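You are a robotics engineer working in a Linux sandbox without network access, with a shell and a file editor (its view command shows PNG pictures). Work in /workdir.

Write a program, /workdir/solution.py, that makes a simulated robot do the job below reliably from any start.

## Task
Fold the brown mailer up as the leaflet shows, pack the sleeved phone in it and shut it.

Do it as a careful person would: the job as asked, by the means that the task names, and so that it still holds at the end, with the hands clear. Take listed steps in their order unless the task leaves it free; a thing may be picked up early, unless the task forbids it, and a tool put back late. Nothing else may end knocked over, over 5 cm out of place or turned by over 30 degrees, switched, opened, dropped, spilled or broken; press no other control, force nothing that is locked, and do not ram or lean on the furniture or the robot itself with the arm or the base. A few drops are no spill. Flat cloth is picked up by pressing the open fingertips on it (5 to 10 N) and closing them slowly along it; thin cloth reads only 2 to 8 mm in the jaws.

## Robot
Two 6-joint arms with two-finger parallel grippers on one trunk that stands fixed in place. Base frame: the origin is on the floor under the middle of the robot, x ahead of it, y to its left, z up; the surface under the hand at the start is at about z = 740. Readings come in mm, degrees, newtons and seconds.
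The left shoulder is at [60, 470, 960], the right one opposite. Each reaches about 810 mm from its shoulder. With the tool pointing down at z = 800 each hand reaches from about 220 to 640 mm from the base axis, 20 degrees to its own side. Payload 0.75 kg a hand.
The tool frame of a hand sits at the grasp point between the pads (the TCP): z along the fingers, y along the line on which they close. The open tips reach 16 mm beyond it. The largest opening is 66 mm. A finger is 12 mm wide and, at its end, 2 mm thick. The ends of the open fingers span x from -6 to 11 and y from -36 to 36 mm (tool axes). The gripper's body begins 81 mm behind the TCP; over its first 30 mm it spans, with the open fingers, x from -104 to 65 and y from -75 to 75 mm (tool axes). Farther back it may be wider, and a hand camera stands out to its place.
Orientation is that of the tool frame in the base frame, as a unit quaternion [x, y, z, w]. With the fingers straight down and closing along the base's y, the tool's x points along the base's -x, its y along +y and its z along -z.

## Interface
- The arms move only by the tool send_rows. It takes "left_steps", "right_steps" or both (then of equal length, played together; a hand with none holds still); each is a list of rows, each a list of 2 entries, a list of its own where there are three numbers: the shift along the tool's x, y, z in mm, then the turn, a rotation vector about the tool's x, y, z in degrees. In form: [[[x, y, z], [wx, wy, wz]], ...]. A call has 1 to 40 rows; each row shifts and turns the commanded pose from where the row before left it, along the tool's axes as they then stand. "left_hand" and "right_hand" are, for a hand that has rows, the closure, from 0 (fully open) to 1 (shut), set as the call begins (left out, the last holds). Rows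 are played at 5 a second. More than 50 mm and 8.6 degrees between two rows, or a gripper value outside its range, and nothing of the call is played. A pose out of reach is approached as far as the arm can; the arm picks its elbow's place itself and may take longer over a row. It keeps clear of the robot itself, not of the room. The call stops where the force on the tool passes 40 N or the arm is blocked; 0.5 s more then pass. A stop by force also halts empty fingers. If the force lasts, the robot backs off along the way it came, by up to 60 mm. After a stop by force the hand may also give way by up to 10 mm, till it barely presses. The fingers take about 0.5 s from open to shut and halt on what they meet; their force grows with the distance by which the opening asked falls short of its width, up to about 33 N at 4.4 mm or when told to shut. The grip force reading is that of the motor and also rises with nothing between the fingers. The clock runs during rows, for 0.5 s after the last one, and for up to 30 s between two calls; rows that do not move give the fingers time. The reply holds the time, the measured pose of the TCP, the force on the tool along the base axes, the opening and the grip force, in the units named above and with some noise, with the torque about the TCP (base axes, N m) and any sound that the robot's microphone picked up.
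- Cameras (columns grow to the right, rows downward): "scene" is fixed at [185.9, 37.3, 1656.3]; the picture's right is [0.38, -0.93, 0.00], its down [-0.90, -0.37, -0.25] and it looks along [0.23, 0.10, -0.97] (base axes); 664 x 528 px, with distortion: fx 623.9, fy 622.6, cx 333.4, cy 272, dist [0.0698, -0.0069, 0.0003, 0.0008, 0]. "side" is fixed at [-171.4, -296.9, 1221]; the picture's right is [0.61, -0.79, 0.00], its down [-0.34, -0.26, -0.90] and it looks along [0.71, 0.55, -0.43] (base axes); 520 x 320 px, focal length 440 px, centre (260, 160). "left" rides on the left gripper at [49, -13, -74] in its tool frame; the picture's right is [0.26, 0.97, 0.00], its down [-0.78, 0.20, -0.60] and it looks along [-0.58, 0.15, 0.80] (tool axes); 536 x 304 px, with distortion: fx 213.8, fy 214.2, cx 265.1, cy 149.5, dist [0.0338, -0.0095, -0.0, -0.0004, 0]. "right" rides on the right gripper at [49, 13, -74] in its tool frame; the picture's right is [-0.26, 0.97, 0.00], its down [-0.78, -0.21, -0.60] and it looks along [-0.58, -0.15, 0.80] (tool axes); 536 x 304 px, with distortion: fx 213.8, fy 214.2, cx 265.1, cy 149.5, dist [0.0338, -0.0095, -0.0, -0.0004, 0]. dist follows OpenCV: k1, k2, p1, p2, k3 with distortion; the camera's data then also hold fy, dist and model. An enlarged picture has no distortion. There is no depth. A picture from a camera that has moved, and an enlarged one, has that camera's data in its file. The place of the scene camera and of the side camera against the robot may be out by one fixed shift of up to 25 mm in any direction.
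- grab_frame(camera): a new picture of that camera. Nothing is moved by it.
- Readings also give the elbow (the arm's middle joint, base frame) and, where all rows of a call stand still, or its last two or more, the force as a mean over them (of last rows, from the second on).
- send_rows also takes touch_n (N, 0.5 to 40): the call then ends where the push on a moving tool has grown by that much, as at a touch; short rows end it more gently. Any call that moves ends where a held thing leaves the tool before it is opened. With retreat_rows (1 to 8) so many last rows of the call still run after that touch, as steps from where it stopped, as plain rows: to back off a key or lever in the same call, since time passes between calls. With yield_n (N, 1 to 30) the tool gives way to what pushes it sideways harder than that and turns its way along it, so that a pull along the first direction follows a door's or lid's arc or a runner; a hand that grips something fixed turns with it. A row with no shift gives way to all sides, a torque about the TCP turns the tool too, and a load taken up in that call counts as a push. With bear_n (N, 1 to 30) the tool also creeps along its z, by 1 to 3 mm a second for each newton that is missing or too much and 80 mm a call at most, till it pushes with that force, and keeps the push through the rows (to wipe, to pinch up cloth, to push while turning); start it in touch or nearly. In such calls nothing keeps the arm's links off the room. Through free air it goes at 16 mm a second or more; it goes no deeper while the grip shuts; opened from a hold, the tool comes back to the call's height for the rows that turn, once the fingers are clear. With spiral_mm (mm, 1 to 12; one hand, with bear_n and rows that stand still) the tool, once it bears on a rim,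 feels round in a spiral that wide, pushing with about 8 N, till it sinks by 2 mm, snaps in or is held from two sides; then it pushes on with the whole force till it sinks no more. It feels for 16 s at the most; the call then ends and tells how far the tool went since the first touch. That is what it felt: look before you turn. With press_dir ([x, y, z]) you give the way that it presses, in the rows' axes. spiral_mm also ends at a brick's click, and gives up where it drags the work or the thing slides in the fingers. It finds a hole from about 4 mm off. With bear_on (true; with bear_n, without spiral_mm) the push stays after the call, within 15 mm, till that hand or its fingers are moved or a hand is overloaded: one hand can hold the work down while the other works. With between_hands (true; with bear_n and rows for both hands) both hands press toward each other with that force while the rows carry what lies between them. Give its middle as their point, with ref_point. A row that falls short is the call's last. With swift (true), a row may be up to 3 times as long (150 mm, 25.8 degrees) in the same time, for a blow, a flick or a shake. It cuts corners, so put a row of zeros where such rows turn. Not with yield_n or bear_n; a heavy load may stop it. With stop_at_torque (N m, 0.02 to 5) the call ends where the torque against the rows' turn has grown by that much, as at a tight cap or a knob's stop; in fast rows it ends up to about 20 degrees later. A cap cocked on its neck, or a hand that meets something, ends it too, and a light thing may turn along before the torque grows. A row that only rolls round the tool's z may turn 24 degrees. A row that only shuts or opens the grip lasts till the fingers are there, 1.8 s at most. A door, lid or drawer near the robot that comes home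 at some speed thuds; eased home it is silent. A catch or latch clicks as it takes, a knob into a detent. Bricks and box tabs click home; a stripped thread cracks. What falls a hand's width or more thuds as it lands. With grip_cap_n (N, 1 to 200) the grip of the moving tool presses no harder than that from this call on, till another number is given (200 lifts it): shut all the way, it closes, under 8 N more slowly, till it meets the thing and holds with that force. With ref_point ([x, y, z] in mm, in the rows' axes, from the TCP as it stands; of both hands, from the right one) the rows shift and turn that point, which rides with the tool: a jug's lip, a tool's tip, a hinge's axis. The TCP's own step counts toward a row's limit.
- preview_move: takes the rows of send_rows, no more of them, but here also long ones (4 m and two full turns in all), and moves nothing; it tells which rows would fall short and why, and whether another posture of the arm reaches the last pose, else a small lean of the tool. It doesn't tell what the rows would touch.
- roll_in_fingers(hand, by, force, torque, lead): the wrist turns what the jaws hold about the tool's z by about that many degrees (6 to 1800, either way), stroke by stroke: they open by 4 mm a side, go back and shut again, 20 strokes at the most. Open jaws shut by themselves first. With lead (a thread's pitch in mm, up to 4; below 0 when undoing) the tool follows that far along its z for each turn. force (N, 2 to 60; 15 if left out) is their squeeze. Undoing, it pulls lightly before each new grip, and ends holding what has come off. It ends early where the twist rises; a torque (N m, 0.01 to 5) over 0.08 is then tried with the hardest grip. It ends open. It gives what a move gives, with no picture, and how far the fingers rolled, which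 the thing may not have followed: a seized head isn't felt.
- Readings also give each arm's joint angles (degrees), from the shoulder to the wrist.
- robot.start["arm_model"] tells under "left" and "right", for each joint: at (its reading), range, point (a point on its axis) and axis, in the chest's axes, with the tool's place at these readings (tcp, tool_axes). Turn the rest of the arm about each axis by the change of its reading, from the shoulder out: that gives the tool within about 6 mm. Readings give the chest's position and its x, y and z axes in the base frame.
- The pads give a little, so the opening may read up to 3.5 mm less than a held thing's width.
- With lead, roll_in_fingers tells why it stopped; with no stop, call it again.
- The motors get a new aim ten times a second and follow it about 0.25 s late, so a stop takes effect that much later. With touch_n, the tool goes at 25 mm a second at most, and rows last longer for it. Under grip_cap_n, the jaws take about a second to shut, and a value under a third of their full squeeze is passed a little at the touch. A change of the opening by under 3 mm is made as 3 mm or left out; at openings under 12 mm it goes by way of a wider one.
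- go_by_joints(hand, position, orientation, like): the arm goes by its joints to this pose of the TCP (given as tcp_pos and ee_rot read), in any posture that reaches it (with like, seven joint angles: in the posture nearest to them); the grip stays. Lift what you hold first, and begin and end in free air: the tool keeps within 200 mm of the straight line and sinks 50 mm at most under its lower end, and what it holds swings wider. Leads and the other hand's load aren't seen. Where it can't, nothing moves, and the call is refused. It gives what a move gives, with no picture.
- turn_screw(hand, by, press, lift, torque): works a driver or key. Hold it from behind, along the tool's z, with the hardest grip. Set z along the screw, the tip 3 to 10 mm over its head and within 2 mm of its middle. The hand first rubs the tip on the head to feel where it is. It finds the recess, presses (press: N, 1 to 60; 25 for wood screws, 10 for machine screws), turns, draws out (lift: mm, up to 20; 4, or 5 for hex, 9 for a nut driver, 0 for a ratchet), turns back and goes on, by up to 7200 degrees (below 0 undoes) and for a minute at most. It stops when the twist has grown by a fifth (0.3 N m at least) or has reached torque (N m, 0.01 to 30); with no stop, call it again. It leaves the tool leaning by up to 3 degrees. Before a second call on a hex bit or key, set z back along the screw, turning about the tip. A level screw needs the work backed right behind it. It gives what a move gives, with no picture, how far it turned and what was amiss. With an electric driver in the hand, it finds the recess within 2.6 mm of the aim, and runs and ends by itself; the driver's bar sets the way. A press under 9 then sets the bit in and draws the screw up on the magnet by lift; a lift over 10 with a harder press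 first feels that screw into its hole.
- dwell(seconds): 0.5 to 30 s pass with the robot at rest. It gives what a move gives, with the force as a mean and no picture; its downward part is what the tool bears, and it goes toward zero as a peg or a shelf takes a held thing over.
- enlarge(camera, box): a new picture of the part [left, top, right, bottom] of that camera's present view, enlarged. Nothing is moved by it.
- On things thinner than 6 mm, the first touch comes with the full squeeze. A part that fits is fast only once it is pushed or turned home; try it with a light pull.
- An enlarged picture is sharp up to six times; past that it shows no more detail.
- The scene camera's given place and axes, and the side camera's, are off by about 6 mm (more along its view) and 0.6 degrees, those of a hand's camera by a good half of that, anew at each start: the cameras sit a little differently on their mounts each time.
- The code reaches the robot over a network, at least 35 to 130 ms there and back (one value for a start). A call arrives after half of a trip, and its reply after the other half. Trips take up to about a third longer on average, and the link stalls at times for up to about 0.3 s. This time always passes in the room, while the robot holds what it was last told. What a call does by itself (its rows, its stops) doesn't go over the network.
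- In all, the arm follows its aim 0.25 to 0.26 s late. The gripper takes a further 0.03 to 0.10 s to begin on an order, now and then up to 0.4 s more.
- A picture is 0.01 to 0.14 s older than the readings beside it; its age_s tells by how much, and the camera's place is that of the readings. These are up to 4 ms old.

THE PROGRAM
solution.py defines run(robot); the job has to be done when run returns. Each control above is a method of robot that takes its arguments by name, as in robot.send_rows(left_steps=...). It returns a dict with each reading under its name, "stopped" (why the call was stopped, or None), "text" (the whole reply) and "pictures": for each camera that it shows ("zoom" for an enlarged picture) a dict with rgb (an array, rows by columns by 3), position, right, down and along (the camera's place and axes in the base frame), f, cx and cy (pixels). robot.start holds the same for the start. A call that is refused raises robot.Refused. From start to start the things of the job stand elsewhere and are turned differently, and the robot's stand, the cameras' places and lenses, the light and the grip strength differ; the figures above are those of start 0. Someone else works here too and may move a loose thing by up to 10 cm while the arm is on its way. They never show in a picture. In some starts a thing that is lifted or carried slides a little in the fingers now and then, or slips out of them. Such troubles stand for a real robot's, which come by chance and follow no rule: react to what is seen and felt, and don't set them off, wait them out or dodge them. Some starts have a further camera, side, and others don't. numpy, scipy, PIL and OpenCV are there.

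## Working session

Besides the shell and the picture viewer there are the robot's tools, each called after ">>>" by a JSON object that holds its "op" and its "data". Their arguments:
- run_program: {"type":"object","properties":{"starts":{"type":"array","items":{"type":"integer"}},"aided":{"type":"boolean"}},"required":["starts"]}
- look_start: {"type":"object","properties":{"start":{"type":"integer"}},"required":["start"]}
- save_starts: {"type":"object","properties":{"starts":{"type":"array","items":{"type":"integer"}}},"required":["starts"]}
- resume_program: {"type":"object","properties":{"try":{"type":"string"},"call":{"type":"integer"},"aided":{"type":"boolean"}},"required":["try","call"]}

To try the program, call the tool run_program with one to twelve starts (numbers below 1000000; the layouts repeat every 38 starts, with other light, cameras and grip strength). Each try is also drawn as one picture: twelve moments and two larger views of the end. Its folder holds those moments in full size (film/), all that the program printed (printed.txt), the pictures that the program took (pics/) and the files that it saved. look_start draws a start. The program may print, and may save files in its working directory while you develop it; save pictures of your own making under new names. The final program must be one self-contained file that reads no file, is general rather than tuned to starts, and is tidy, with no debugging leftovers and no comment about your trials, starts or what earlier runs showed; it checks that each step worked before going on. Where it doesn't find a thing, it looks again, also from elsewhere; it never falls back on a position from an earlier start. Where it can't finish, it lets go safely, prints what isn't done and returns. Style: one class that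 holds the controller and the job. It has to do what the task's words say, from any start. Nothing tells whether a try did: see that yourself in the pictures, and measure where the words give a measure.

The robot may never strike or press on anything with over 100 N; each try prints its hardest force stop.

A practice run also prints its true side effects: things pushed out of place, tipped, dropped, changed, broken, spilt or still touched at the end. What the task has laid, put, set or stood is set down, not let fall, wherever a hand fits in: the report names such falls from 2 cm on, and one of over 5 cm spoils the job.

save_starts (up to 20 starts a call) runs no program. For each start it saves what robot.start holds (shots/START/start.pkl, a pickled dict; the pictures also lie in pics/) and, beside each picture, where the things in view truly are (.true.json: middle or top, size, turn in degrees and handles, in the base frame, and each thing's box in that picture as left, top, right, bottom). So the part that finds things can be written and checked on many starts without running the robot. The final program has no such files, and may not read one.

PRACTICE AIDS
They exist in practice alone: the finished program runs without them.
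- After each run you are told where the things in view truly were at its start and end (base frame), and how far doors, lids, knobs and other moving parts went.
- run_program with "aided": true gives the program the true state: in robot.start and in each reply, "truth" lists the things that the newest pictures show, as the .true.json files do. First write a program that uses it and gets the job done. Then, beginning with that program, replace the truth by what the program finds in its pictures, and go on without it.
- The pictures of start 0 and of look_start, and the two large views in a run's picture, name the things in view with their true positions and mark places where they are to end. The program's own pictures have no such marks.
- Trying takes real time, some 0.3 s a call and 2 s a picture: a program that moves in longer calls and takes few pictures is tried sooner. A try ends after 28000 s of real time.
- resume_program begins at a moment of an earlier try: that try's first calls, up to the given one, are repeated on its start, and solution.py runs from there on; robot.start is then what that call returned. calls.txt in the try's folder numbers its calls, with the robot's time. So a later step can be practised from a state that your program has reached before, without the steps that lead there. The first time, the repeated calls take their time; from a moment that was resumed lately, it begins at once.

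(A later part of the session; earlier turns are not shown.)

>>> {"op": "run_program", "data": {"starts": [28]}}

```text
start 28: the program ran to its end; ended at 16 s after 10 calls; force stops 0; side effects: none; picture: runs/005_start28/film.png
truly, at the start (base frame, mm): brown mailer middle [325.0, 264.0, 741.0], turned -98.0 degrees; sleeved phone middle [348.0, -41.0, 756.0], turned -91.0 degrees; brown mailer inside top [328.0, 264.0, 743.0], turned -98.0 degrees; brown mailer right inner wall middle [300.0, 99.0, 741.0], turned to 0.0 degrees (shut 90.0, open 0.0); brown mailer right wall top middle [304.0, 124.0, 741.0], turned to 0.0 degrees (shut 90.0, open 0.0); blue parts tray middle [348.0, -41.0, 745.0], turned -91.0 degrees; brown mailer right outer wall middle [307.0, 150.0, 741.0], turned to 0.0 degrees (shut 90.0, open 0.0); brown mailer right front ear middle [233.0, 164.0, 741.0], turned to -0.0 degrees (shut 90.0, open 0.0); brown mailer right back ear middle [382.0, 142.0, 741.0], turned to 0.0 degrees (shut 90.0, open 0.0); brown mailer right lid wing middle [462.0, 145.0, 741.0], turned to 0.0 degrees (shut 90.0, open 0.0); brown mailer front wall middle [249.0, 276.0, 741.0], turned to 0.0 degrees (shut 90.0, open 0.0); brown mailer left inner wall middle [349.0, 430.0, 741.0], turned to 0.0 degrees (shut 90.0, open 0.0); brown mailer back wall middle [400.0, 253.0, 741.0], turned to -0.0 degrees (shut 90.0, open 0.0); brown mailer left wall top middle [345.0, 405.0, 741.0], turned to 0.0 degrees (shut 90.0, open 0.0); brown mailer left front ear middle [267.0, 387.0, 741.0], turned to -0.0 degrees (shut 90.0, open 0.0); brown mailer left outer wall middle [342.0, 379.0, 741.0], turned to 0.0 degrees (shut 90.0, open 0.0)
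truly, at the end (base frame, mm): brown mailer middle [325.0, 264.0, 741.0], turned -98.0 degrees; sleeved phone middle [348.0, -41.0, 756.0], turned -91.0 degrees; brown mailer inside top [328.0, 264.0, 743.0], turned -98.0 degrees; blue parts tray middle [348.0, -41.0, 745.0], turned -91.0 degrees; brown mailer right inner wall middle [300.0, 99.0, 741.0], turned to 0.0 degrees (shut 90.0, open 0.0); brown mailer left inner wall middle [349.0, 430.0, 741.0], turned to 0.0 degrees (shut 90.0, open 0.0); brown mailer left wall top middle [345.0, 405.0, 741.0], turned to 0.0 degrees (shut 90.0, open 0.0); brown mailer right wall top middle [304.0, 124.0, 741.0], turned to 0.0 degrees (shut 90.0, open 0.0); brown mailer left front ear middle [267.0, 387.0, 741.0], turned to -0.0 degrees (shut 90.0, open 0.0); brown mailer left outer wall middle [342.0, 379.0, 741.0], turned to 0.0 degrees (shut 90.0, open 0.0); brown mailer right outer wall middle [307.0, 150.0, 741.0], turned to 0.0 degrees (shut 90.0, open 0.0); brown mailer right back ear middle [382.0, 142.0, 741.0], turned to 0.0 degrees (shut 90.0, open 0.0); brown mailer left back ear middle [416.0, 365.0, 741.0], turned to 0.0 degrees (shut 90.0, open 0.0); brown mailer right front ear middle [233.0, 164.0, 741.0], turned to -0.0 degrees (shut 90.0, open 0.0); brown mailer right lid wing middle [462.0, 145.0, 741.0], turned to 0.0 degrees (shut 90.0, open 0.0); brown mailer left lid wing middle [491.0, 339.0, 741.0], turned to 0.0 degrees (shut 90.0, open 0.0)
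truly, parts that move: brown mailer right inner wall turns from 90 (shut) to 0 (open) degrees: 0 at the start, 0 to 0 on the way, 0 at the end; brown mailer right wall top turns from 90 (shut) to 0 (open) degrees: 0 at the start, 0 to 0 on the way, 0 at the end; brown mailer right outer wall turns from 90 (shut) to 0 (open) degrees: 0 at the start, 0 to 0 on the way, 0 at the end; brown mailer right front ear turns from 90 (shut) to 0 (open) degrees: -0 at the start, -0 to -0 on the way, -0 at the end; brown mailer right back ear turns from 90 (shut) to 0 (open) degrees: 0 at the start, 0 to 0 on the way, 0 at the end; brown mailer right lid wing turns from 90 (shut) to 0 (open) degrees: 0 at the start, 0 to 0 on the way, 0 at the end; brown mailer front wall turns from 90 (shut) to 0 (open) degrees: 0 at the start, 0 to 0 on the way, 0 at the end; brown mailer left inner wall turns from 90 (shut) to 0 (open) degrees: 0 at the start, 0 to 0 on the way, 0 at the end
e_rot: [0.0, 1.0, -0.002, -0.009]
left_ft_force: [-4.9, -1.9, -1.5]
left_moment: [-0.08, 0.16, -0.01]
left_opening: 65.9
left_gripper_force: 0.0
left_joint angles: [-22.4, -16.1, 0.0, 109.0, -0.1, 88.2, -22.4]
left_elbow: [36.1, 460.0, 1265.1]
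right_tcp_pos: [286.6, -105.0, 940.3]
right_ee_rot: [-0.001, 1.0, -0.013, -0.008]
right_ft_force: [3.3, 6.5, -0.2]
right_moment: [-0.07, 0.03, -0.02]
right_opening: 65.9
right_gripper_force: 0.1
right_joint angles: [58.2, 17.9, 0.0, 88.9, 0.0, 74.9, 58.0]
right_elbow: [138.8, -342.8, 1227.0]
left joints allow a turn about the tool's z of: [150.0, -190.0]
right joints allow a turn about the tool's z of: [110.0, -230.0]
chest position: [0.1, -0.0, 960.0]
chest axes: [[1.0, 0.0, 0.0], [0.0, 1.0, 0.0], [0.0, 0.0, 1.0]]
0.3277101516723633 2.7 [309.7, 573.9, 1050.3] [285.9, -106.2, 940.0] [-0.001, 1.0, -0.002, -0.008]
0.3201916217803955 3.7 [309.9, 574.7, 1050.3] [285.9, -106.4, 940.0] [-0.001, 1.0, -0.003, -0.007]
0.4922912120819092 4.8 [310.1, 574.8, 1050.5] [285.8, -106.5, 940.1] [-0.001, 1.0, -0.003, -0.007]
2.3748490810394287 13.4 [313.7, 577.0, 895.4] [286.5, -105.6, 797.4] [0.0, 1.0, 0.001, 0.0]
0.9061756134033203
{'stopped': None, 'taken': ''} ['scene']
taken
0.3919715881347656
0.6419875621795654
{'stopped': None, '2.62 times; it has an f, cx and cy of its own': ''} ['zoom']
{'stopped': None, 'left hand would fall short': 'row 1 (row 1: the arm is stretched; short by 271.0 mm and 0.0 degrees; no clear posture reaches the last pose from here)'} []
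left hand would fall short: row 1 (row 1: the arm is stretched; short by 271.0 mm and 0.0 degrees; no clear posture reaches the last pose from here)
{'stopped': None, 'time_s': 15.6, 'left_tcp_pos': [313.3, 576.8, 894.8], 'left_ee_rot': [0.0, 1.0, 0.0, 0.0], 'left_ft_force': [0.3, -0.2, 3.0], 'left_mean force': [0.65, 0.17, 3.17], 'left_moment': [-0.03, 0.12, 0.04], 'left_opening': 65.9, 'left_gripper_force': 0.0, 'left_joint angles': [-22.8, -6.0, 0.0, 130.5, -0.1, 55.5, -22.8], 'left_elbow': [85.9, 481.2, 1265.2], 'right_tcp_pos': [286.1, -105.9, 796.5], 'right_ee_rot': [-0.001, 1.0, 0.002, 0.001], 'right_ft_force': [0.0, -0.1, 2.6], 'right_mean force': [-0.27, 0.09, 2.48], 'right_moment': [-0.11, 0.11, -0.02], 'right_opening': 65.9, 'right_gripper_force': 0.1, 'right_joint angles': [58.1, 29.6, 0.0, 101.0, 0.1, 49.2, 57.9], 'right_elbow': [165.9, -299.8, 1190.9], 'chest position': [0.1, -0.0, 960.0], 'chest axes': [[1.0, 0.0, 0.0], [0.0, 1.0, 0.0], [0.0, 0.0, 1.0]]} []
```

```bash
cd /workdir; head -c 3000 runs/005_start28/printed.txt; cat runs/005_start28/calls.txt; ls runs/005_start28/pics; python3 -c "
import pickle
s=pickle.load(open('shots/28/start.pkl','rb')); print(s['text'])"
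```

```text
/workdir/runs/005_start28 ['.link', 'solution.py', 'printed.txt', 'pics']
0.5132303237915039
{'stopped': None, 'time_s': 1.6, 'left_tcp_pos': [309.4, 573.1, 1049.9], 'left_ee_rot': [0.0, 1.0, -0.002, -0.009], 'left_ft_force': [-4.9, -1.9, -1.5], 'left_moment': [-0.08, 0.16, -0.01], 'left_opening': 65.9, 'left_gripper_force': 0.0, 'left_joint angles': [-22.4, -16.1, 0.0, 109.0, -0.1, 88.2, -22.4], 'left_elbow': [36.1, 460.0, 1265.1], 'right_tcp_pos': [286.6, -105.0, 940.3], 'right_ee_rot': [-0.001, 1.0, -0.013, -0.008], 'right_ft_force': [3.3, 6.5, -0.2], 'right_moment': [-0.07, 0.03, -0.02], 'right_opening': 65.9, 'right_gripper_force': 0.1, 'right_joint angles': [58.2, 17.9, 0.0, 88.9, 0.0, 74.9, 58.0], 'right_elbow': [138.8, -342.8, 1227.0], "left joints allow a turn about the tool's z of": [150.0, -190.0], "right joints allow a turn about the tool's z of": [110.0, -230.0], 'chest position': [0.1, -0.0, 960.0], 'chest axes': [[1.0, 0.0, 0.0], [0.0, 1.0, 0.0], [0.0, 0.0, 1.0]]} []
time_s: 1.6
left_tcp_pos: [309.4, 573.1, 1049.9]
left_ee_rot: [0.0, 1.0, -0.002, -0.009]
left_ft_force: [-4.9, -1.9, -1.5]
left_moment: [-0.08, 0.16, -0.01]
left_opening: 65.9
left_gripper_force: 0.0
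left_joint angles: [-22.4, -16.1, 0.0, 109.0, -0.1, 88.2, -22.4]
left_elbow: [36.1, 460.0, 1265.1]
right_tcp_pos: [286.6, -105.0, 940.3]
right_ee_rot: [-0.001, 1.0, -0.013, -0.008]
right_ft_force: [3.3, 6.5, -0.2]
right_moment: [-0.07, 0.03, -0.02]
right_opening: 65.9
right_gripper_force: 0.1
right_joint angles: [58.2, 17.9, 0.0, 88.9, 0.0, 74.9, 58.0]
right_elbow: [138.8, -342.8, 1227.0]
left joints allow a turn about the tool's z of: [150.0, -190.0]
right joints allow a turn about the tool's z of: [110.0, -230.0]
chest position: [0.1, -0.0, 960.0]
chest axes: [[1.0, 0.0, 0.0], [0.0, 1.0, 0.0], [0.0, 0.0, 1.0]]
0.3277101516723633 2.7 [309.7, 573.9, 1050.3] [285.9, -106.2, 940.0] [-0.001, 1.0, -0.002, -0.008]
0.3201916217803955 3.7 [309.9, 574.7, 1050.3] [285.9, -106.4, 940.0] [-0.001, 1.0, -0.003, -0.007]
0.4922912120819092 4.8 [310.1, 574.8, 1050.5] [285.8, -106.5, 940.1] [-0.001, 1.0, -0.003, -0.007]
2.3748490810394287 13.4 [313.7, 577.0, 895.4] [286.5, -105.6, 797.4] [0.0, 1.0, 0.001, 0.0]
0.9061756134033203
{'stopped': None, 'taken': ''} ['scene']
taken
0.3919715881347656
0.6419875621795654
{'stopped': None, '2.62 times; it has an f, cx and cy of its own': ''} ['zoom']
{'stopped': None, 'left hand would fall short': 'row 1 (row 1: the arm is stretched; short by 271.0 mm and 0.0 degrees; no clear posture reaches the last pose from here)'} []
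left hand would fall short: row 1 (row 1: the arm is stretched; short by 271.0 mm and 0.0 degrees; no clear posture reaches the last pose from here)
{'stopped': None, 'time_s': 15.6, 'left_tcp_pos': [313.3, 576.8, 894.8], 'left_ee_rot': [0.0, 1.0, 0.0, 0.0], 'left_ft_force': [0.3, -0.2, 3.0], 'left_mean force': [0.65, 0.17, 3.17], 'left_moment': [-0.03, 0.12, 0.04], 'left_opening': 65.9, 'left_gripper_force': 0.0, 'left_joint angle1 1.6 s send_rows
2 2.7 s send_rows
3 3.7 s send_rows
4 4.8 s send_rows
5 13.4 s send_rows
6 13.6 s grab_frame
7 13.7 s grab_frame
8 13.9 s enlarge
9 14.0 s preview_move
10 15.6 s dwell
000_left.json
000_left.png
000_right.json
000_right.png
000_scene.json
000_scene.png
000_side.json
000_side.png
007_scene.json
007_scene.png
008_left.json
008_left.png
009_zoom.json
009_zoom.png
time_s: 0.0
left_tcp_pos: [312.1, 476.9, 1051.1]
left_ee_rot: [-0.001, 1.0, 0.0, -0.004]
left_ft_force: [-0.3, -0.2, 0.1]
left_moment: [-0.01, 0.01, 0.03]
left_opening: 65.9
left_gripper_force: 0.0
left_joint angles: [-1.5, -19.8, 0.0, 112.1, -0.1, 88.3, -1.5]
left_elbow: [14.0, 469.1, 1262.1]
right_tcp_pos: [285.7, 42.5, 944.8]
right_ee_rot: [-0.002, 1.0, -0.007, -0.004]
right_ft_force: [0.0, 0.7, 0.2]
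right_moment: [-0.01, -0.03, -0.01]
right_opening: 65.9
right_gripper_force: 0.1
right_joint angles: [66.2, 48.8, 0.0, 35.1, 0.1, 97.1, 66.0]
right_elbow: [167.0, -227.1, 1113.1]
chest position: [0.1, -0.0, 960.0]
chest axes: [[1.0, 0.0004, 0.0], [-0.0004, 1.0, 0.0], [0.0, 0.0, 1.0]]
```

View /workdir/runs/005_start28/film.png

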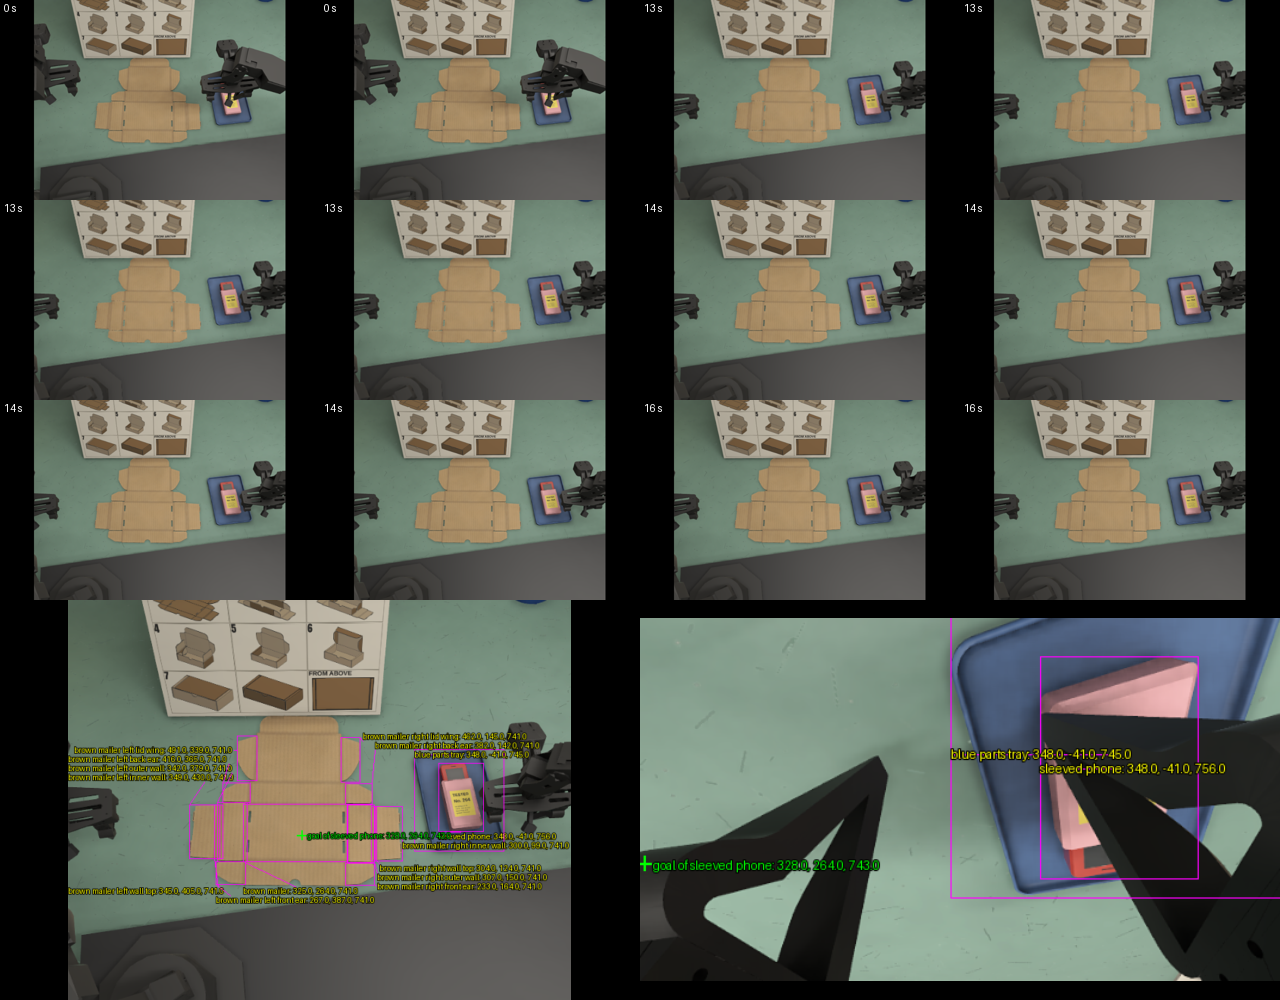

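```bash
cd /workdir; cat > dev/lib.py <<'E'
import numpy as np, cv2, pickle, math
from scipy.spatial.transform import Rotation as Rot
np.set_printoptions(precision=1,suppress=True,linewidth=200)
SIDES=('left','right')
def rv(v): return Rot.from_rotvec(np.radians(v)).as_matrix()
def vr(R): return np.degrees(Rot.from_matrix(R).as_rotvec())
def Rz(a): return rv([0,0,a])
def Ry(a): return rv([0,a,0])
def Rx(a): return rv([a,0,0])
DOWN=np.diag([-1.,1,-1])
def T(p,R=np.eye(3)):
    M=np.eye(4); M[:3,:3]=R; M[:3,3]=p; return M
inv=np.linalg.inv
def meas(r,s): return T(r[s+'_tcp_pos'],Rot.from_quat(r[s+'_ee_rot']).as_matrix())
def fk(s,q,frames=False):
    g=1 if s=='left' else -1
    M=T([60,470*g,960],Rz(-g*q[0])); F=[M]
    M=M@T([0,0,0],Ry(q[1])); F.append(M)
    M=M@T([59.55,0,300],Ry(q[2]-90)); F.append(M)
    M=M@T([200,0,0],Rx(-g*q[3])); F.append(M)
    M=M@T([100,0,0],Ry(q[4])); F.append(M)
    M=M@T([100,0,0],Rx(-g*q[5])); F.append(M)
    M=M@T([99.7,0,0],Ry(90)); F.append(M)
    return F if frames else M
def q6(r,s): return np.delete(np.array(r[s+'_joint angles']),2)
def ik(s,M,q0):
    q=np.array(q0,float)
    for i in range(30):
        A=fk(s,q); e=np.r_[M[:3,3]-A[:3,3],vr(M[:3,:3]@A[:3,:3].T)*3]
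        if abs(e).max()<1e-3: break
        J=np.zeros((6,6))
        for j in range(6):
            d=q.copy(); d[j]+=.01; B=fk(s,d)
            J[:,j]=np.r_[B[:3,3]-A[:3,3],vr(B[:3,:3]@A[:3,:3].T)*3]/.01
        dq=np.linalg.solve(J.T@J+1e-3*np.eye(6),J.T@e); q+=dq*min(1,20/abs(dq).max())
    return q
def project(pic,P):
    P=np.atleast_2d(P)-pic['position']
    z=P@pic['along']; x=P@pic['right']/z; y=P@pic['down']/z
    if 'dist' in pic:
        k1,k2,p1,p2,k3=pic['dist']; r2=x*x+y*y; k=1+r2*(k1+r2*(k2+r2*k3))
        x,y=x*k+2*p1*x*y+p2*(r2+2*x*x),y*k+p1*(r2+2*y*y)+2*p2*x*y
    return np.stack([pic['cx']+pic['f']*x,pic['cy']+pic.get('fy',pic['f'])*y],-1)
def ortho(pic,M,xr,yr,res=1.,z=0):
    xs=np.arange(xr[0],xr[1],res); ys=np.arange(yr[1],yr[0],-res)
    X,Y=np.meshgrid(xs,ys); P=np.stack([X,Y,X*0+z],-1).reshape(-1,3)@M[:3,:3].T+M[:3,3]
    uv=project(pic,P).reshape(*X.shape,2).astype(np.float32)-.5
    return cv2.remap(pic['rgb'],uv[...,0],uv[...,1],cv2.INTER_LINEAR)
class Bot:
    def __init__(s,robot):
        s.robot=robot; s.r=robot.start; s.cmd={h:meas(s.r,h) for h in SIDES}; s.log=[]; s.grip={h:0 for h in SIDES}; s.truth={}
        s.note(robot.start)
    def note(s,r):
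        for t in r.get('truth',[]): s.truth[t['name']]=t
    def pose(s,h): return meas(s.r,h)
    def joints(s,h,M):
        s.r=s.robot.go_by_joints(hand=h,position=M[:3,3].tolist(),orientation=Rot.from_matrix(M[:3,:3]).as_quat().tolist()); s.cmd[h]=M.copy(); s.rec()
    def rec(s,**k): s.log.append(dict(cmd={h:s.cmd[h].copy() for h in SIDES},r={a:b for a,b in s.r.items() if a not in('pictures','text')},**k))
    def play(s,paths,grip={},**kw):
        n=max(len(p) for p in paths.values())
        for i in range(0,n,40):
            a={}
            for h,p in paths.items():
                p=list(p)+[p[-1]]*(n-len(p)); rows=[]
                for M in p[i:i+40]:
                    D=inv(s.cmd[h])@M; rows.append([D[:3,3].tolist(),vr(D[:3,:3]).tolist()]); s.cmd[h]=M
                a[h+'_steps']=rows
                if h in grip: a[h+'_hand']=grip[h]
            s.r=s.robot.send_rows(**a,**kw); s.rec()
            if s.r['stopped']: print('STOPPED',s.r['stopped']); break
        return s.r
    def line(s,A,B,mm=30,deg=7,n=1):
        w=vr(B[:3,:3]@A[:3,:3].T); d=B[:3,3]-A[:3,3]
        n=max(n,math.ceil(np.linalg.norm(d)/mm),math.ceil(np.linalg.norm(w)/deg))
        return [T(A[:3,3]+d*k/n,rv(w*k/n)@A[:3,:3]) for k in range(1,n+1)]
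    def go(s,mm=30,deg=7,hold=0,grip={},**tg):
        return s.play({h:s.line(s.cmd[h],M,mm,deg)+[M]*hold for h,M in tg.items()},grip)
    def frame(s,cam):
        r=s.robot.grab_frame(camera=cam); s.note(r); return r['pictures'][cam]
    def zoom(s,cam,box):
        r=s.robot.enlarge(camera=cam,box=[int(b) for b in box]); s.note(r); return r['pictures']['zoom']
    def zoom_at(s,P,mm,cam='scene'):
        pic=s.robot.start['pictures'][cam] if not hasattr(s,'cams') else s.cams[cam]
        H,W=pic['rgb'].shape[:2]; u,v=project(pic,P)[0]; h=mm/2*pic['f']/((np.array(P)-pic['position'])@pic['along']); w=h*W/H
        return s.zoom(cam,[max(0,u-w),max(0,v-h),min(W,u+w),min(H,v+h)])
    def save(s,name='log.pkl'): pickle.dump(s.log,open(name,'wb'))
E
cat > dev/t_fk.py <<'E'
import sys; sys.path.insert(0,'dev')
from lib import *
for n in range(0,38,6):
    st=pickle.load(open(f'shots/{n}/start.pkl','rb'))
    for s in SIDES:
        q=np.delete(st['arm_model'][s]['at'],2); A=fk(s,q); B=meas(st,s)
        print(n,s,A[:3,3]-B[:3,3],vr(A[:3,:3]@B[:3,:3].T),fk(s,q,1)[2][:3,3]-st[s+'_elbow'])
E
python3 dev/t_fk.py
cat > solution.py <<'E'
import sys; sys.path.insert(0,'/workdir/dev')
from lib import *
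def run(robot):
    b=Bot(robot)
    m=b.truth['brown mailer']; M=T([*m['centre'][:2],740],Rz(m['yaw']))
    b.joints('left',T([300,650,1000],DOWN)); b.joints('right',T([300,-300,1000],DOWN))
    print(b.r['text'])
    pics=[]
    for x in (-130,0,130):
        for y in (-40,70,180):
            pics.append(b.zoom_at((M@[x,y,0,1])[:3],140))
    pics.append(b.zoom_at((M@[0,70,0,1])[:3],400))
    pickle.dump((M,pics),open('outline.pkl','wb'))
    rng=np.random.default_rng(0)
    for i in range(40):
        p=(M@[rng.uniform(-90,90),rng.uniform(-30,130),rng.uniform(70,150),1])[:3]
        R=rv([rng.uniform(-30,15),rng.uniform(-25,10),0])@Rz(rng.uniform(-70,20))@DOWN
        b.go(left=T(p,R),hold=3)
        b.log[-1]['pic']=b.frame('left')
    b.save()
E
```

```text
0 left [-0.1 -0.   0.2] [-0.   0.1 -0.1] [0.2 0.4 0.4]
0 right [-0.1 -0.1  0.1] [-0.   0.1 -0. ] [-0.3 -0.  -0.5]
6 left [ 0.1 -0.2  0. ] [-0.   0.1 -0.1] [ 0.6 -0.3 -0.1]
6 right [-0.1 -0.  -0. ] [0.  0.1 0. ] [ 0.1  0.4 -0.4]
12 left [ 0.  -0.1  0.2] [-0.   0.1 -0. ] [-0.5  0.   0.4]
12 right [0.1 0.1 0.2] [-0.1  0.1  0. ] [-0.3 -0.3 -0.3]
18 left [ 0.1 -0.2  0. ] [ 0.1  0.1 -0. ] [-0.2  0.1 -0.2]
18 right [ 0.1  0.1 -0. ] [-0.   0.1  0.1] [ 0.1 -0.1 -0.4]
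24 left [-0.2  0.2  0.2] [ 0.  -0.  -0.1] [ 0.6 -0.3 -0.1]
24 right [-0.1 -0.  -0.1] [-0.   0.1  0.1] [-0.5 -0.4 -0.2]
30 left [-0.1 -0.2  0.1] [-0.1  0.1 -0. ] [-0.3 -0.3 -0.4]
30 right [ 0.  -0.2 -0. ] [-0.1  0.1  0. ] [ 0.2 -0.4  0.3]
36 left [-0.1 -0.1  0.1] [-0.   0.1  0. ] [-0.1  0.1 -0.1]
36 right [-0.1  0.1  0. ] [-0.1  0.   0.1] [-0.2 -0.2  0.5]
```

>>> {"op": "run_program", "data": {"starts": [28], "aided": true}}

```text
start 28: the program ran to its end; ended at 117 s after 92 calls; force stops 0; side effects: none; picture: runs/006_start28/film.png
truly, at the start (base frame, mm): brown mailer middle [325.0, 264.0, 741.0], turned -98.0 degrees; sleeved phone middle [348.0, -41.0, 756.0], turned -91.0 degrees; brown mailer inside top [328.0, 264.0, 743.0], turned -98.0 degrees; brown mailer right inner wall middle [300.0, 99.0, 741.0], turned to 0.0 degrees (shut 90.0, open 0.0); brown mailer right wall top middle [304.0, 124.0, 741.0], turned to 0.0 degrees (shut 90.0, open 0.0); blue parts tray middle [348.0, -41.0, 745.0], turned -91.0 degrees; brown mailer right outer wall middle [307.0, 150.0, 741.0], turned to 0.0 degrees (shut 90.0, open 0.0); brown mailer right front ear middle [233.0, 164.0, 741.0], turned to -0.0 degrees (shut 90.0, open 0.0); brown mailer right back ear middle [382.0, 142.0, 741.0], turned to 0.0 degrees (shut 90.0, open 0.0); brown mailer right lid wing middle [462.0, 145.0, 741.0], turned to 0.0 degrees (shut 90.0, open 0.0); brown mailer front wall middle [249.0, 276.0, 741.0], turned to 0.0 degrees (shut 90.0, open 0.0); brown mailer left inner wall middle [349.0, 430.0, 741.0], turned to 0.0 degrees (shut 90.0, open 0.0); brown mailer back wall middle [400.0, 253.0, 741.0], turned to -0.0 degrees (shut 90.0, open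 0.0); brown mailer left wall top middle [345.0, 405.0, 741.0], turned to 0.0 degrees (shut 90.0, open 0.0); brown mailer left front ear middle [267.0, 387.0, 741.0], turned to -0.0 degrees (shut 90.0, open 0.0); brown mailer left outer wall middle [342.0, 379.0, 741.0], turned to 0.0 degrees (shut 90.0, open 0.0)
truly, at the end (base frame, mm): brown mailer middle [325.0, 264.0, 741.0], turned -98.0 degrees; sleeved phone middle [348.0, -41.0, 756.0], turned -91.0 degrees; brown mailer inside top [328.0, 264.0, 743.0], turned -98.0 degrees; brown mailer left back ear middle [416.0, 365.0, 741.0], turned to 0.0 degrees (shut 90.0, open 0.0); brown mailer left outer wall middle [342.0, 379.0, 741.0], turned to 0.0 degrees (shut 90.0, open 0.0); brown mailer back wall middle [400.0, 253.0, 741.0], turned to -0.0 degrees (shut 90.0, open 0.0); brown mailer left wall top middle [345.0, 405.0, 741.0], turned to 0.0 degrees (shut 90.0, open 0.0); brown mailer left lid wing middle [491.0, 339.0, 741.0], turned to 0.0 degrees (shut 90.0, open 0.0); brown mailer left inner wall middle [349.0, 430.0, 741.0], turned to 0.0 degrees (shut 90.0, open 0.0); brown mailer lid middle [474.0, 242.0, 741.0], turned to -0.0 degrees (shut 90.0, open 0.0); brown mailer left front ear middle [267.0, 387.0, 741.0], turned to -0.0 degrees (shut 90.0, open 0.0); brown mailer front wall middle [249.0, 276.0, 741.0], turned to 0.0 degrees (shut 90.0, open 0.0); brown mailer tuck flap middle [545.0, 231.0, 741.0], turned to -0.0 degrees (shut 90.0, open 0.0); brown mailer right back ear middle [382.0, 142.0, 741.0], turned to 0.0 degrees (shut 90.0, open 0.0); brown mailer right outer wall middle [307.0, 150.0, 741.0], turned to 0.0 degrees (shut 90.0, open 0.0); brown mailer right lid wing middle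 [462.0, 145.0, 741.0], turned to 0.0 degrees (shut 90.0, open 0.0)
truly, parts that move: brown mailer right inner wall turns from 90 (shut) to 0 (open) degrees: 0 at the start, 0 to 0 on the way, 0 at the end; brown mailer right wall top turns from 90 (shut) to 0 (open) degrees: 0 at the start, 0 to 0 on the way, 0 at the end; brown mailer right outer wall turns from 90 (shut) to 0 (open) degrees: 0 at the start, 0 to 0 on the way, 0 at the end; brown mailer right front ear turns from 90 (shut) to 0 (open) degrees: -0 at the start, -0 to -0 on the way, -0 at the end; brown mailer right back ear turns from 90 (shut) to 0 (open) degrees: 0 at the start, 0 to 0 on the way, 0 at the end; brown mailer right lid wing turns from 90 (shut) to 0 (open) degrees: 0 at the start, 0 to 0 on the way, 0 at the end; brown mailer front wall turns from 90 (shut) to 0 (open) degrees: 0 at the start, 0 to 0 on the way, 0 at the end; brown mailer left inner wall turns from 90 (shut) to 0 (open) degrees: 0 at the start, 0 to 0 on the way, 0 at the end
time_s: 3.9
left_tcp_pos: [299.6, 648.7, 999.9]
left_ee_rot: [-0.001, 1.0, -0.001, -0.002]
left_ft_force: [-0.6, -0.7, 2.5]
left_moment: [-0.09, 0.15, 0.01]
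left_opening: 65.9
left_gripper_force: 0.0
left_joint angles: [-36.7, -9.8, 0.0, 112.6, 0.0, 77.5, -36.7]
left_elbow: [66.1, 474.0, 1266.1]
right_tcp_pos: [300.6, -299.3, 992.1]
right_ee_rot: [-0.001, 1.0, -0.007, -0.011]
right_ft_force: [4.2, 3.6, 0.8]
right_moment: [-0.14, 0.1, -0.04]
right_opening: 65.9
right_gripper_force: 0.1
right_joint angles: [35.3, -9.4, 0.0, 113.6, 0.1, 77.4, 35.0]
right_elbow: [68.1, -464.0, 1266.2]
chest position: [0.1, -0.0, 960.0]
chest axes: [[1.0, 0.0, 0.0], [0.0, 1.0, 0.0], [0.0, 0.0, 1.0]]
```

```bash
cd /workdir; cat > dev/t_out.py <<'E'
import sys; sys.path.insert(0,'dev')
from lib import *
M,pics=pickle.load(open('runs/006_start28/outline.pkl','rb'))
acc=None
for p in pics[:9]:
    q=dict(p); H,W=p['rgb'].shape[:2]
    w=np.minimum.outer(np.minimum(np.arange(H),H-np.arange(H)),np.minimum(np.arange(W),W-np.arange(W))).astype(np.float32)
    q['rgb']=np.dstack([p['rgb'].astype(np.float32),w])
    o=ortho(q,M,(-220,220),(-130,280),.25,z=2)
    if acc is None: acc=o
    else: acc=np.where(o[...,3:]>acc[...,3:],o,acc)
cv2.imwrite('ortho.png',acc[...,2::-1].astype(np.uint8))
L=pickle.load(open('runs/006_start28/log.pkl','rb'))
prev=None
for e in L[2:]:
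    q=q6(e['r'],'left'); A=meas(e['r'],'left'); q=ik('left',A,q); qc=ik('left',e['cmd']['left'],q)
    np.set_printoptions(precision=2)
    print(A[:3,3]-e['cmd']['left'][:3,3],q-qc,np.sign(q-prev) if prev is not None else '',e['r']['left_ft_force']); prev=q
E
python3 dev/t_out.py
```

```text
[-5.91  2.55 -2.58] [ 0.05 -0.1   0.89 -0.07  0.01  0.34]  [-3.9, 2.0, 1.9]
[-2.    3.28 -5.39] [-0.18  0.46  0.5  -0.03 -0.11  0.01] [ 1.  1. -1. -1.  1. -1.] [-4.7, 3.5, 0.0]
[ -1.76   3.98 -11.57] [-0.35  1.82  0.14 -0.02  0.06 -0.55] [-1. -1.  1.  1. -1.  1.] [4.9, -3.3, -2.3]
[-4.18 -0.06 -3.57] [ 0.18  0.4   0.33  0.02  0.09 -0.19] [-1.  1.  1.  1. -1. -1.] [-2.0, 0.7, 3.2]
[-2.39  2.24 -4.88] [-0.04  0.18  0.83  0.05 -0.58  0.09] [ 1.  1. -1. -1.  1.  1.] [-4.7, 5.3, 0.0]
[-0.29 -1.22 -0.31] [ 0.2   0.09 -0.06 -0.12 -0.09  0.2 ] [-1.  1.  1.  1. -1. -1.] [1.1, -1.8, 2.6]
[ -6.38   2.31 -16.82] [ 0.23  1.67  0.85 -0.33 -0.35  0.31] [-1. -1. -1.  1.  1. -1.] [-2.3, 0.5, -3.4]
[ 1.73  0.16 -0.73] [-0.29  0.07  0.08 -0.1  -0.59 -0.17] [ 1. -1.  1. -1. -1.  1.] [0.9, 0.9, 2.1]
[-4.64  1.32 -4.87] [ 0.13  0.    1.02 -0.33 -0.55  0.13] [-1.  1. -1.  1.  1. -1.] [-6.1, 1.8, 0.2]
[-2.31  3.76 -8.73] [-0.43  1.4   0.23  0.43 -0.31 -0.66] [ 1. -1.  1. -1. -1.  1.] [5.0, -4.2, -3.1]
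[0.16 0.23 0.44] [-0.13 -0.11  0.04  0.31 -0.03 -0.59] [-1.  1.  1.  1. -1.  1.] [1.3, -1.3, 2.3]
[-6.19  1.44 -4.11] [-0.04 -0.16  1.28  0.4  -0.44 -0.8 ] [-1.  1. -1.  1.  1. -1.] [-6.0, 0.9, 0.3]
[-3.63  4.25 -4.69] [-0.33 -0.06  1.15  0.17 -0.58 -0.57] [ 1.  1. -1. -1.  1.  1.] [-5.5, 3.5, 0.5]
[ -1.34   3.29 -15.12] [-0.13  2.05  0.07 -0.19 -0.2  -0.06] [ 1. -1.  1. -1. -1.  1.] [5.7, -4.7, -2.0]
[-0.7   0.17 -8.09] [-0.08  1.08  0.1   0.07 -0.62 -0.06] [-1. -1.  1. -1.  1.  1.] [3.5, -2.4, -0.4]
[-2.25  1.87 -5.78] [-0.05  0.46  0.43  0.1  -0.22 -0.82] [-1.  1. -1.  1.  1. -1.] [-7.8, 5.7, 0.1]
[ -4.7   -0.22 -15.69] [0.27 1.98 0.19 0.11 0.02 0.37] [-1. -1.  1. -1. -1. -1.] [6.1, -3.5, -1.6]
[-1.56  2.1  -2.09] [-0.24  0.1   0.22  0.49  0.23 -0.75] [ 1.  1. -1.  1. -1.  1.] [-1.0, 0.8, 2.3]
[ -6.78   0.22 -11.15] [ 0.21  1.08  0.94 -0.03 -0.57 -0.09] [-1. -1.  1.  1.  1. -1.] [-2.4, 0.2, -1.2]
[ -6.57   5.02 -17.13] [-0.22  1.9   0.92  0.03 -0.02 -0.52] [ 1. -1. -1. -1. -1.  1.] [-0.5, 0.1, -3.2]
[ -2.67   2.36 -10.28] [-0.24  1.47  0.2   0.48  0.02 -0.74] [ 1. -1.  1. -1. -1.  1.] [5.4, -3.2, -1.7]
[-4.76  4.94 -2.06] [-0.1  -0.32  0.93 -0.13  0.26 -0.02] [ 1.  1. -1.  1. -1.  1.] [-4.0, 3.6, 1.2]
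[-4.14  0.81 -2.67] [ 0.2   0.03  0.59  0.13 -0.08 -0.32] [-1.  1. -1. -1.  1.  1.] [-5.5, 3.0, 0.9]
[ -4.22   5.28 -13.81] [-0.17  1.46  0.85  0.1  -0.45 -0.02] [ 1. -1. -1. -1.  1. -1.] [-1.1, 1.5, -3.0]
[-4.11  0.92 -3.85] [ 0.06  0.19  0.53  0.41 -0.08 -0.67] [-1.  1.  1. -1. -1.  1.] [-5.6, 2.9, 1.1]
[-3.91  1.9  -9.69] [ 0.09  1.72 -0.01 -0.37  0.04  0.44] [-1. -1.  1.  1. -1. -1.] [4.7, -2.6, -2.7]
[ -5.67   6.06 -15.28] [-0.31  1.68  1.    1.42 -0.06 -1.61] [ 1. -1. -1.  1. -1. -1.] [-0.7, 0.5, -3.3]
[-3.18  0.98 -4.26] [ 0.04  0.2   0.54  0.16 -0.14 -0.47] [-1.  1. -1. -1.  1.  1.] [-6.0, 2.3, 0.3]
[-2.86  3.86 -4.44] [ 0.    0.04  1.04 -0.2  -0.54  0.46] [ 1.  1. -1. -1.  1. -1.] [-3.6, 4.2, 0.5]
[-3.58  1.57 -5.13] [ 0.16  0.1   0.99 -0.03 -0.49 -0.34] [-1.  1. -1.  1.  1.  1.] [-6.6, 6.1, -0.7]
[ -2.01   3.92 -12.7 ] [-0.13  2.12 -0.33 -0.17  0.34  0.18] [ 1. -1.  1.  1. -1. -1.] [5.8, -4.9, -3.0]
[ -7.83   2.88 -18.41] [ 0.05  1.96  0.79  0.51 -0.33 -0.82] [-1. -1.  1. -1. -1.  1.] [1.0, -1.6, -3.4]
[ 0.5   2.08 -8.56] [-0.54  1.48  0.12  0.17 -0.69 -0.56] [ 1. -1.  1. -1. -1.  1.] [3.8, -3.5, -3.1]
[-4.67  1.81 -4.17] [ 0.31  0.02  0.85 -0.26 -0.44 -0.02] [-1.  1. -1.  1.  1. -1.] [-4.7, 2.4, 0.7]
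[ -2.67   0.38 -12.59] [ 0.14  1.81  0.04 -0.01 -0.12 -0.38] [-1. -1.  1.  1.  1.  1.] [4.6, -3.0, -2.7]
[1.54 0.03 0.57] [-0.03  0.08 -0.22 -0.36  0.17  0.29] [ 1.  1.  1. -1. -1.  1.] [0.8, -0.9, 2.5]
[-2.67  2.52 -2.71] [ 0.02  0.02  0.62 -0.07  0.02  0.25] [ 1.  1. -1.  1.  1. -1.] [-5.0, 4.9, -1.0]
[-1.92 -0.72 -9.11] [ 0.46  1.94 -0.1  -0.32 -0.22  0.77] [-1. -1.  1. -1. -1. -1.] [5.1, -2.8, -1.0]
[-3.83  5.47 -3.37] [-0.24 -0.14  0.87 -0.17  0.24 -0.63] [ 1.  1. -1.  1. -1.  1.] [-3.9, 3.8, 0.2]
[-6.79  1.82 -4.28] [ 0.08 -0.25  1.5   0.22 -0.97 -0.39] [-1.  1. -1. -1.  1.  1.] [-5.6, 3.3, 1.5]
```

View /workdir/ortho.png

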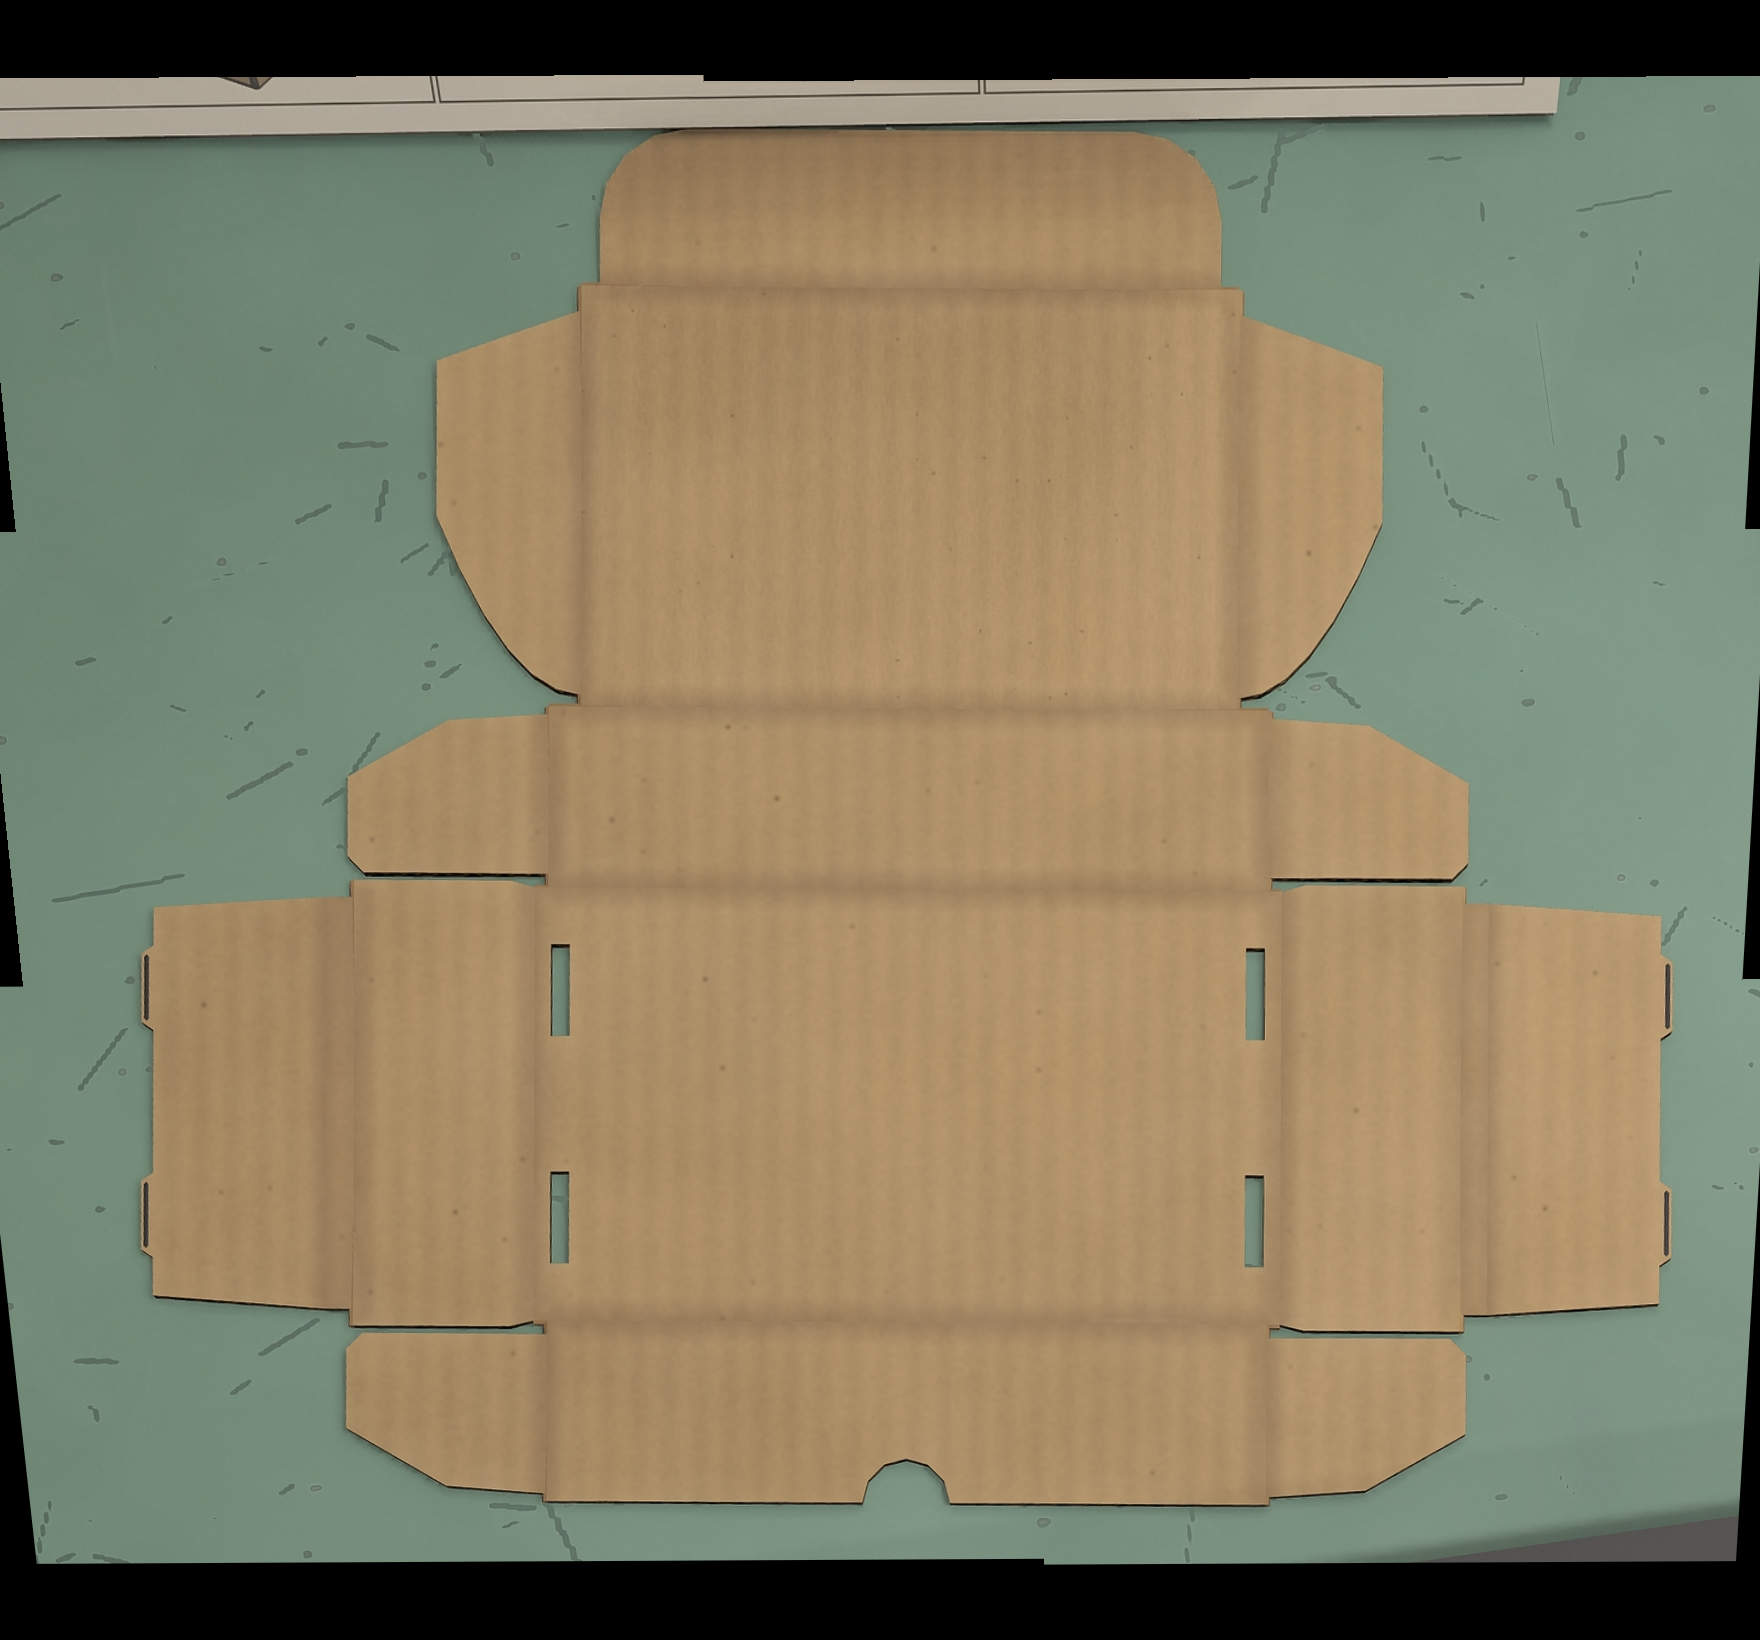

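```bash
cd /workdir; cat > dev/model.py <<'E'
from lib import *
def mir(h): return h+[(-x,y) for x,y in h[::-1]]
EAR=[(90,56.4),(135.5,56.6),(139.2,60.6),(139.2,81),(114.3,95.2),(90,96.8)]
# name: parent, pivot, axis, outline
PANELS={'base':(None,None,None,mir([(93.2,-54),(93.2,54)])),
 'front':('base',(0,-54),(-1,0),mir([(0,-88.3),(5.4,-89.7),(9.4,-93.6),(10.8,-99),(90,-99),(90,-54)])[:-1]),
 'back':('base',(0,54),(1,0),mir([(90,54),(90,99)])),
 'lid':('back',(0,99),(1,0),mir([(82,99),(82,203.5)])),
 'tuck':('lid',(0,203.5),(1,0),mir([(77.2,203.5),(77.2,220.5),(75.5,229),(70.8,236),(63.6,240.8),(55.2,242.5)]))}
for n,g in (('R',1),('L',-1)):
    f=lambda P,k=1:[(g*x,k*y) for x,y in P][::g*k]
    PANELS['outer'+n]=('base',(g*93.2,0),(0,-g),f([(93.2,-54),(98.5,-55.3),(138.2,-55.3),(138.2,55.3),(98.5,55.3),(93.2,54)]))
    PANELS['top'+n]=('outer'+n,(g*138.2,0),(0,-g),f([(138.2,-51.2),(145.1,-51.2),(145.1,51.2),(138.2,51.2)]))
    PANELS['inner'+n]=('top'+n,(g*145.1,0),(0,-g),f([(145.1,-51.2),(187.3,-48.3),(187.3,-38.5),(190.1,-36.7),(190.1,-19.5),(187.3,-17.7),(187.3,17.7),(190.1,19.5),(190.1,36.7),(187.3,38.5),(187.3,48.3),(145.1,51.2)]))
    PANELS['fear'+n]=('front',(g*90,0),(0,-g),f(EAR,-1))
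    PANELS['bear'+n]=('back',(g*90,0),(0,-g),f(EAR))
    PANELS['wing'+n]=('lid',(g*82,0),(0,-g),f([(82,101.3),(87.7,102.4),(93.7,106),(99.6,112.3),(105.6,121),(111.5,132.3),(117.5,145.8),(117.5,184.5),(82,196.8)]))
MID=1.4
def frames(M,ang):
    F={'base':M}
    for n,(par,pv,ax,_) in PANELS.items():
        if par:
            R=rv(np.array([*ax,0.])*ang.get(n,0)); c=np.array([*pv,MID]); F[n]=F[par]@T(c-R@c,R)
    return F
def app(M,P): return np.asarray(P,float)@M[:3,:3].T+M[:3,3]
def draw(pic,M,ang={},z=2.8,k=1):
    im=cv2.resize(pic['rgb'][...,::-1],None,fx=k,fy=k,interpolation=cv2.INTER_CUBIC).copy(); F=frames(M,ang)
    for n,(_,_,_,o) in PANELS.items():
        P=app(F[n],np.c_[o,[z]*len(o)])
        if ((P-pic['position'])@pic['along']).min()<10: continue
        uv=project(pic,P)*k-.5
        cv2.polylines(im,[np.round(np.clip(uv,-3000,3000)*16).astype(np.int32)],True,(0,0,255),1,cv2.LINE_AA,4)
    return im
def tile(ims,n):
    h=max(i.shape[0] for i in ims); w=max(i.shape[1] for i in ims)
    ims=[cv2.copyMakeBorder(i,0,h-i.shape[0],0,w-i.shape[1],0) for i in ims]
    while len(ims)%n: ims.append(ims[0]*0)
    return np.vstack([np.hstack(ims[i:i+n]) for i in range(0,len(ims),n)])
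E
cat > dev/t_h.py <<'E'
import sys; sys.path.insert(0,'dev')
from model import *
M,pics=pickle.load(open('runs/006_start28/outline.pkl','rb'))
L=pickle.load(open('runs/006_start28/log.pkl','rb'))
cv2.imwrite('v.png',tile([draw(e['pic'],M) for e in L[2:11]],3))
E
python3 dev/t_h.py
```

```text
(no output)
```

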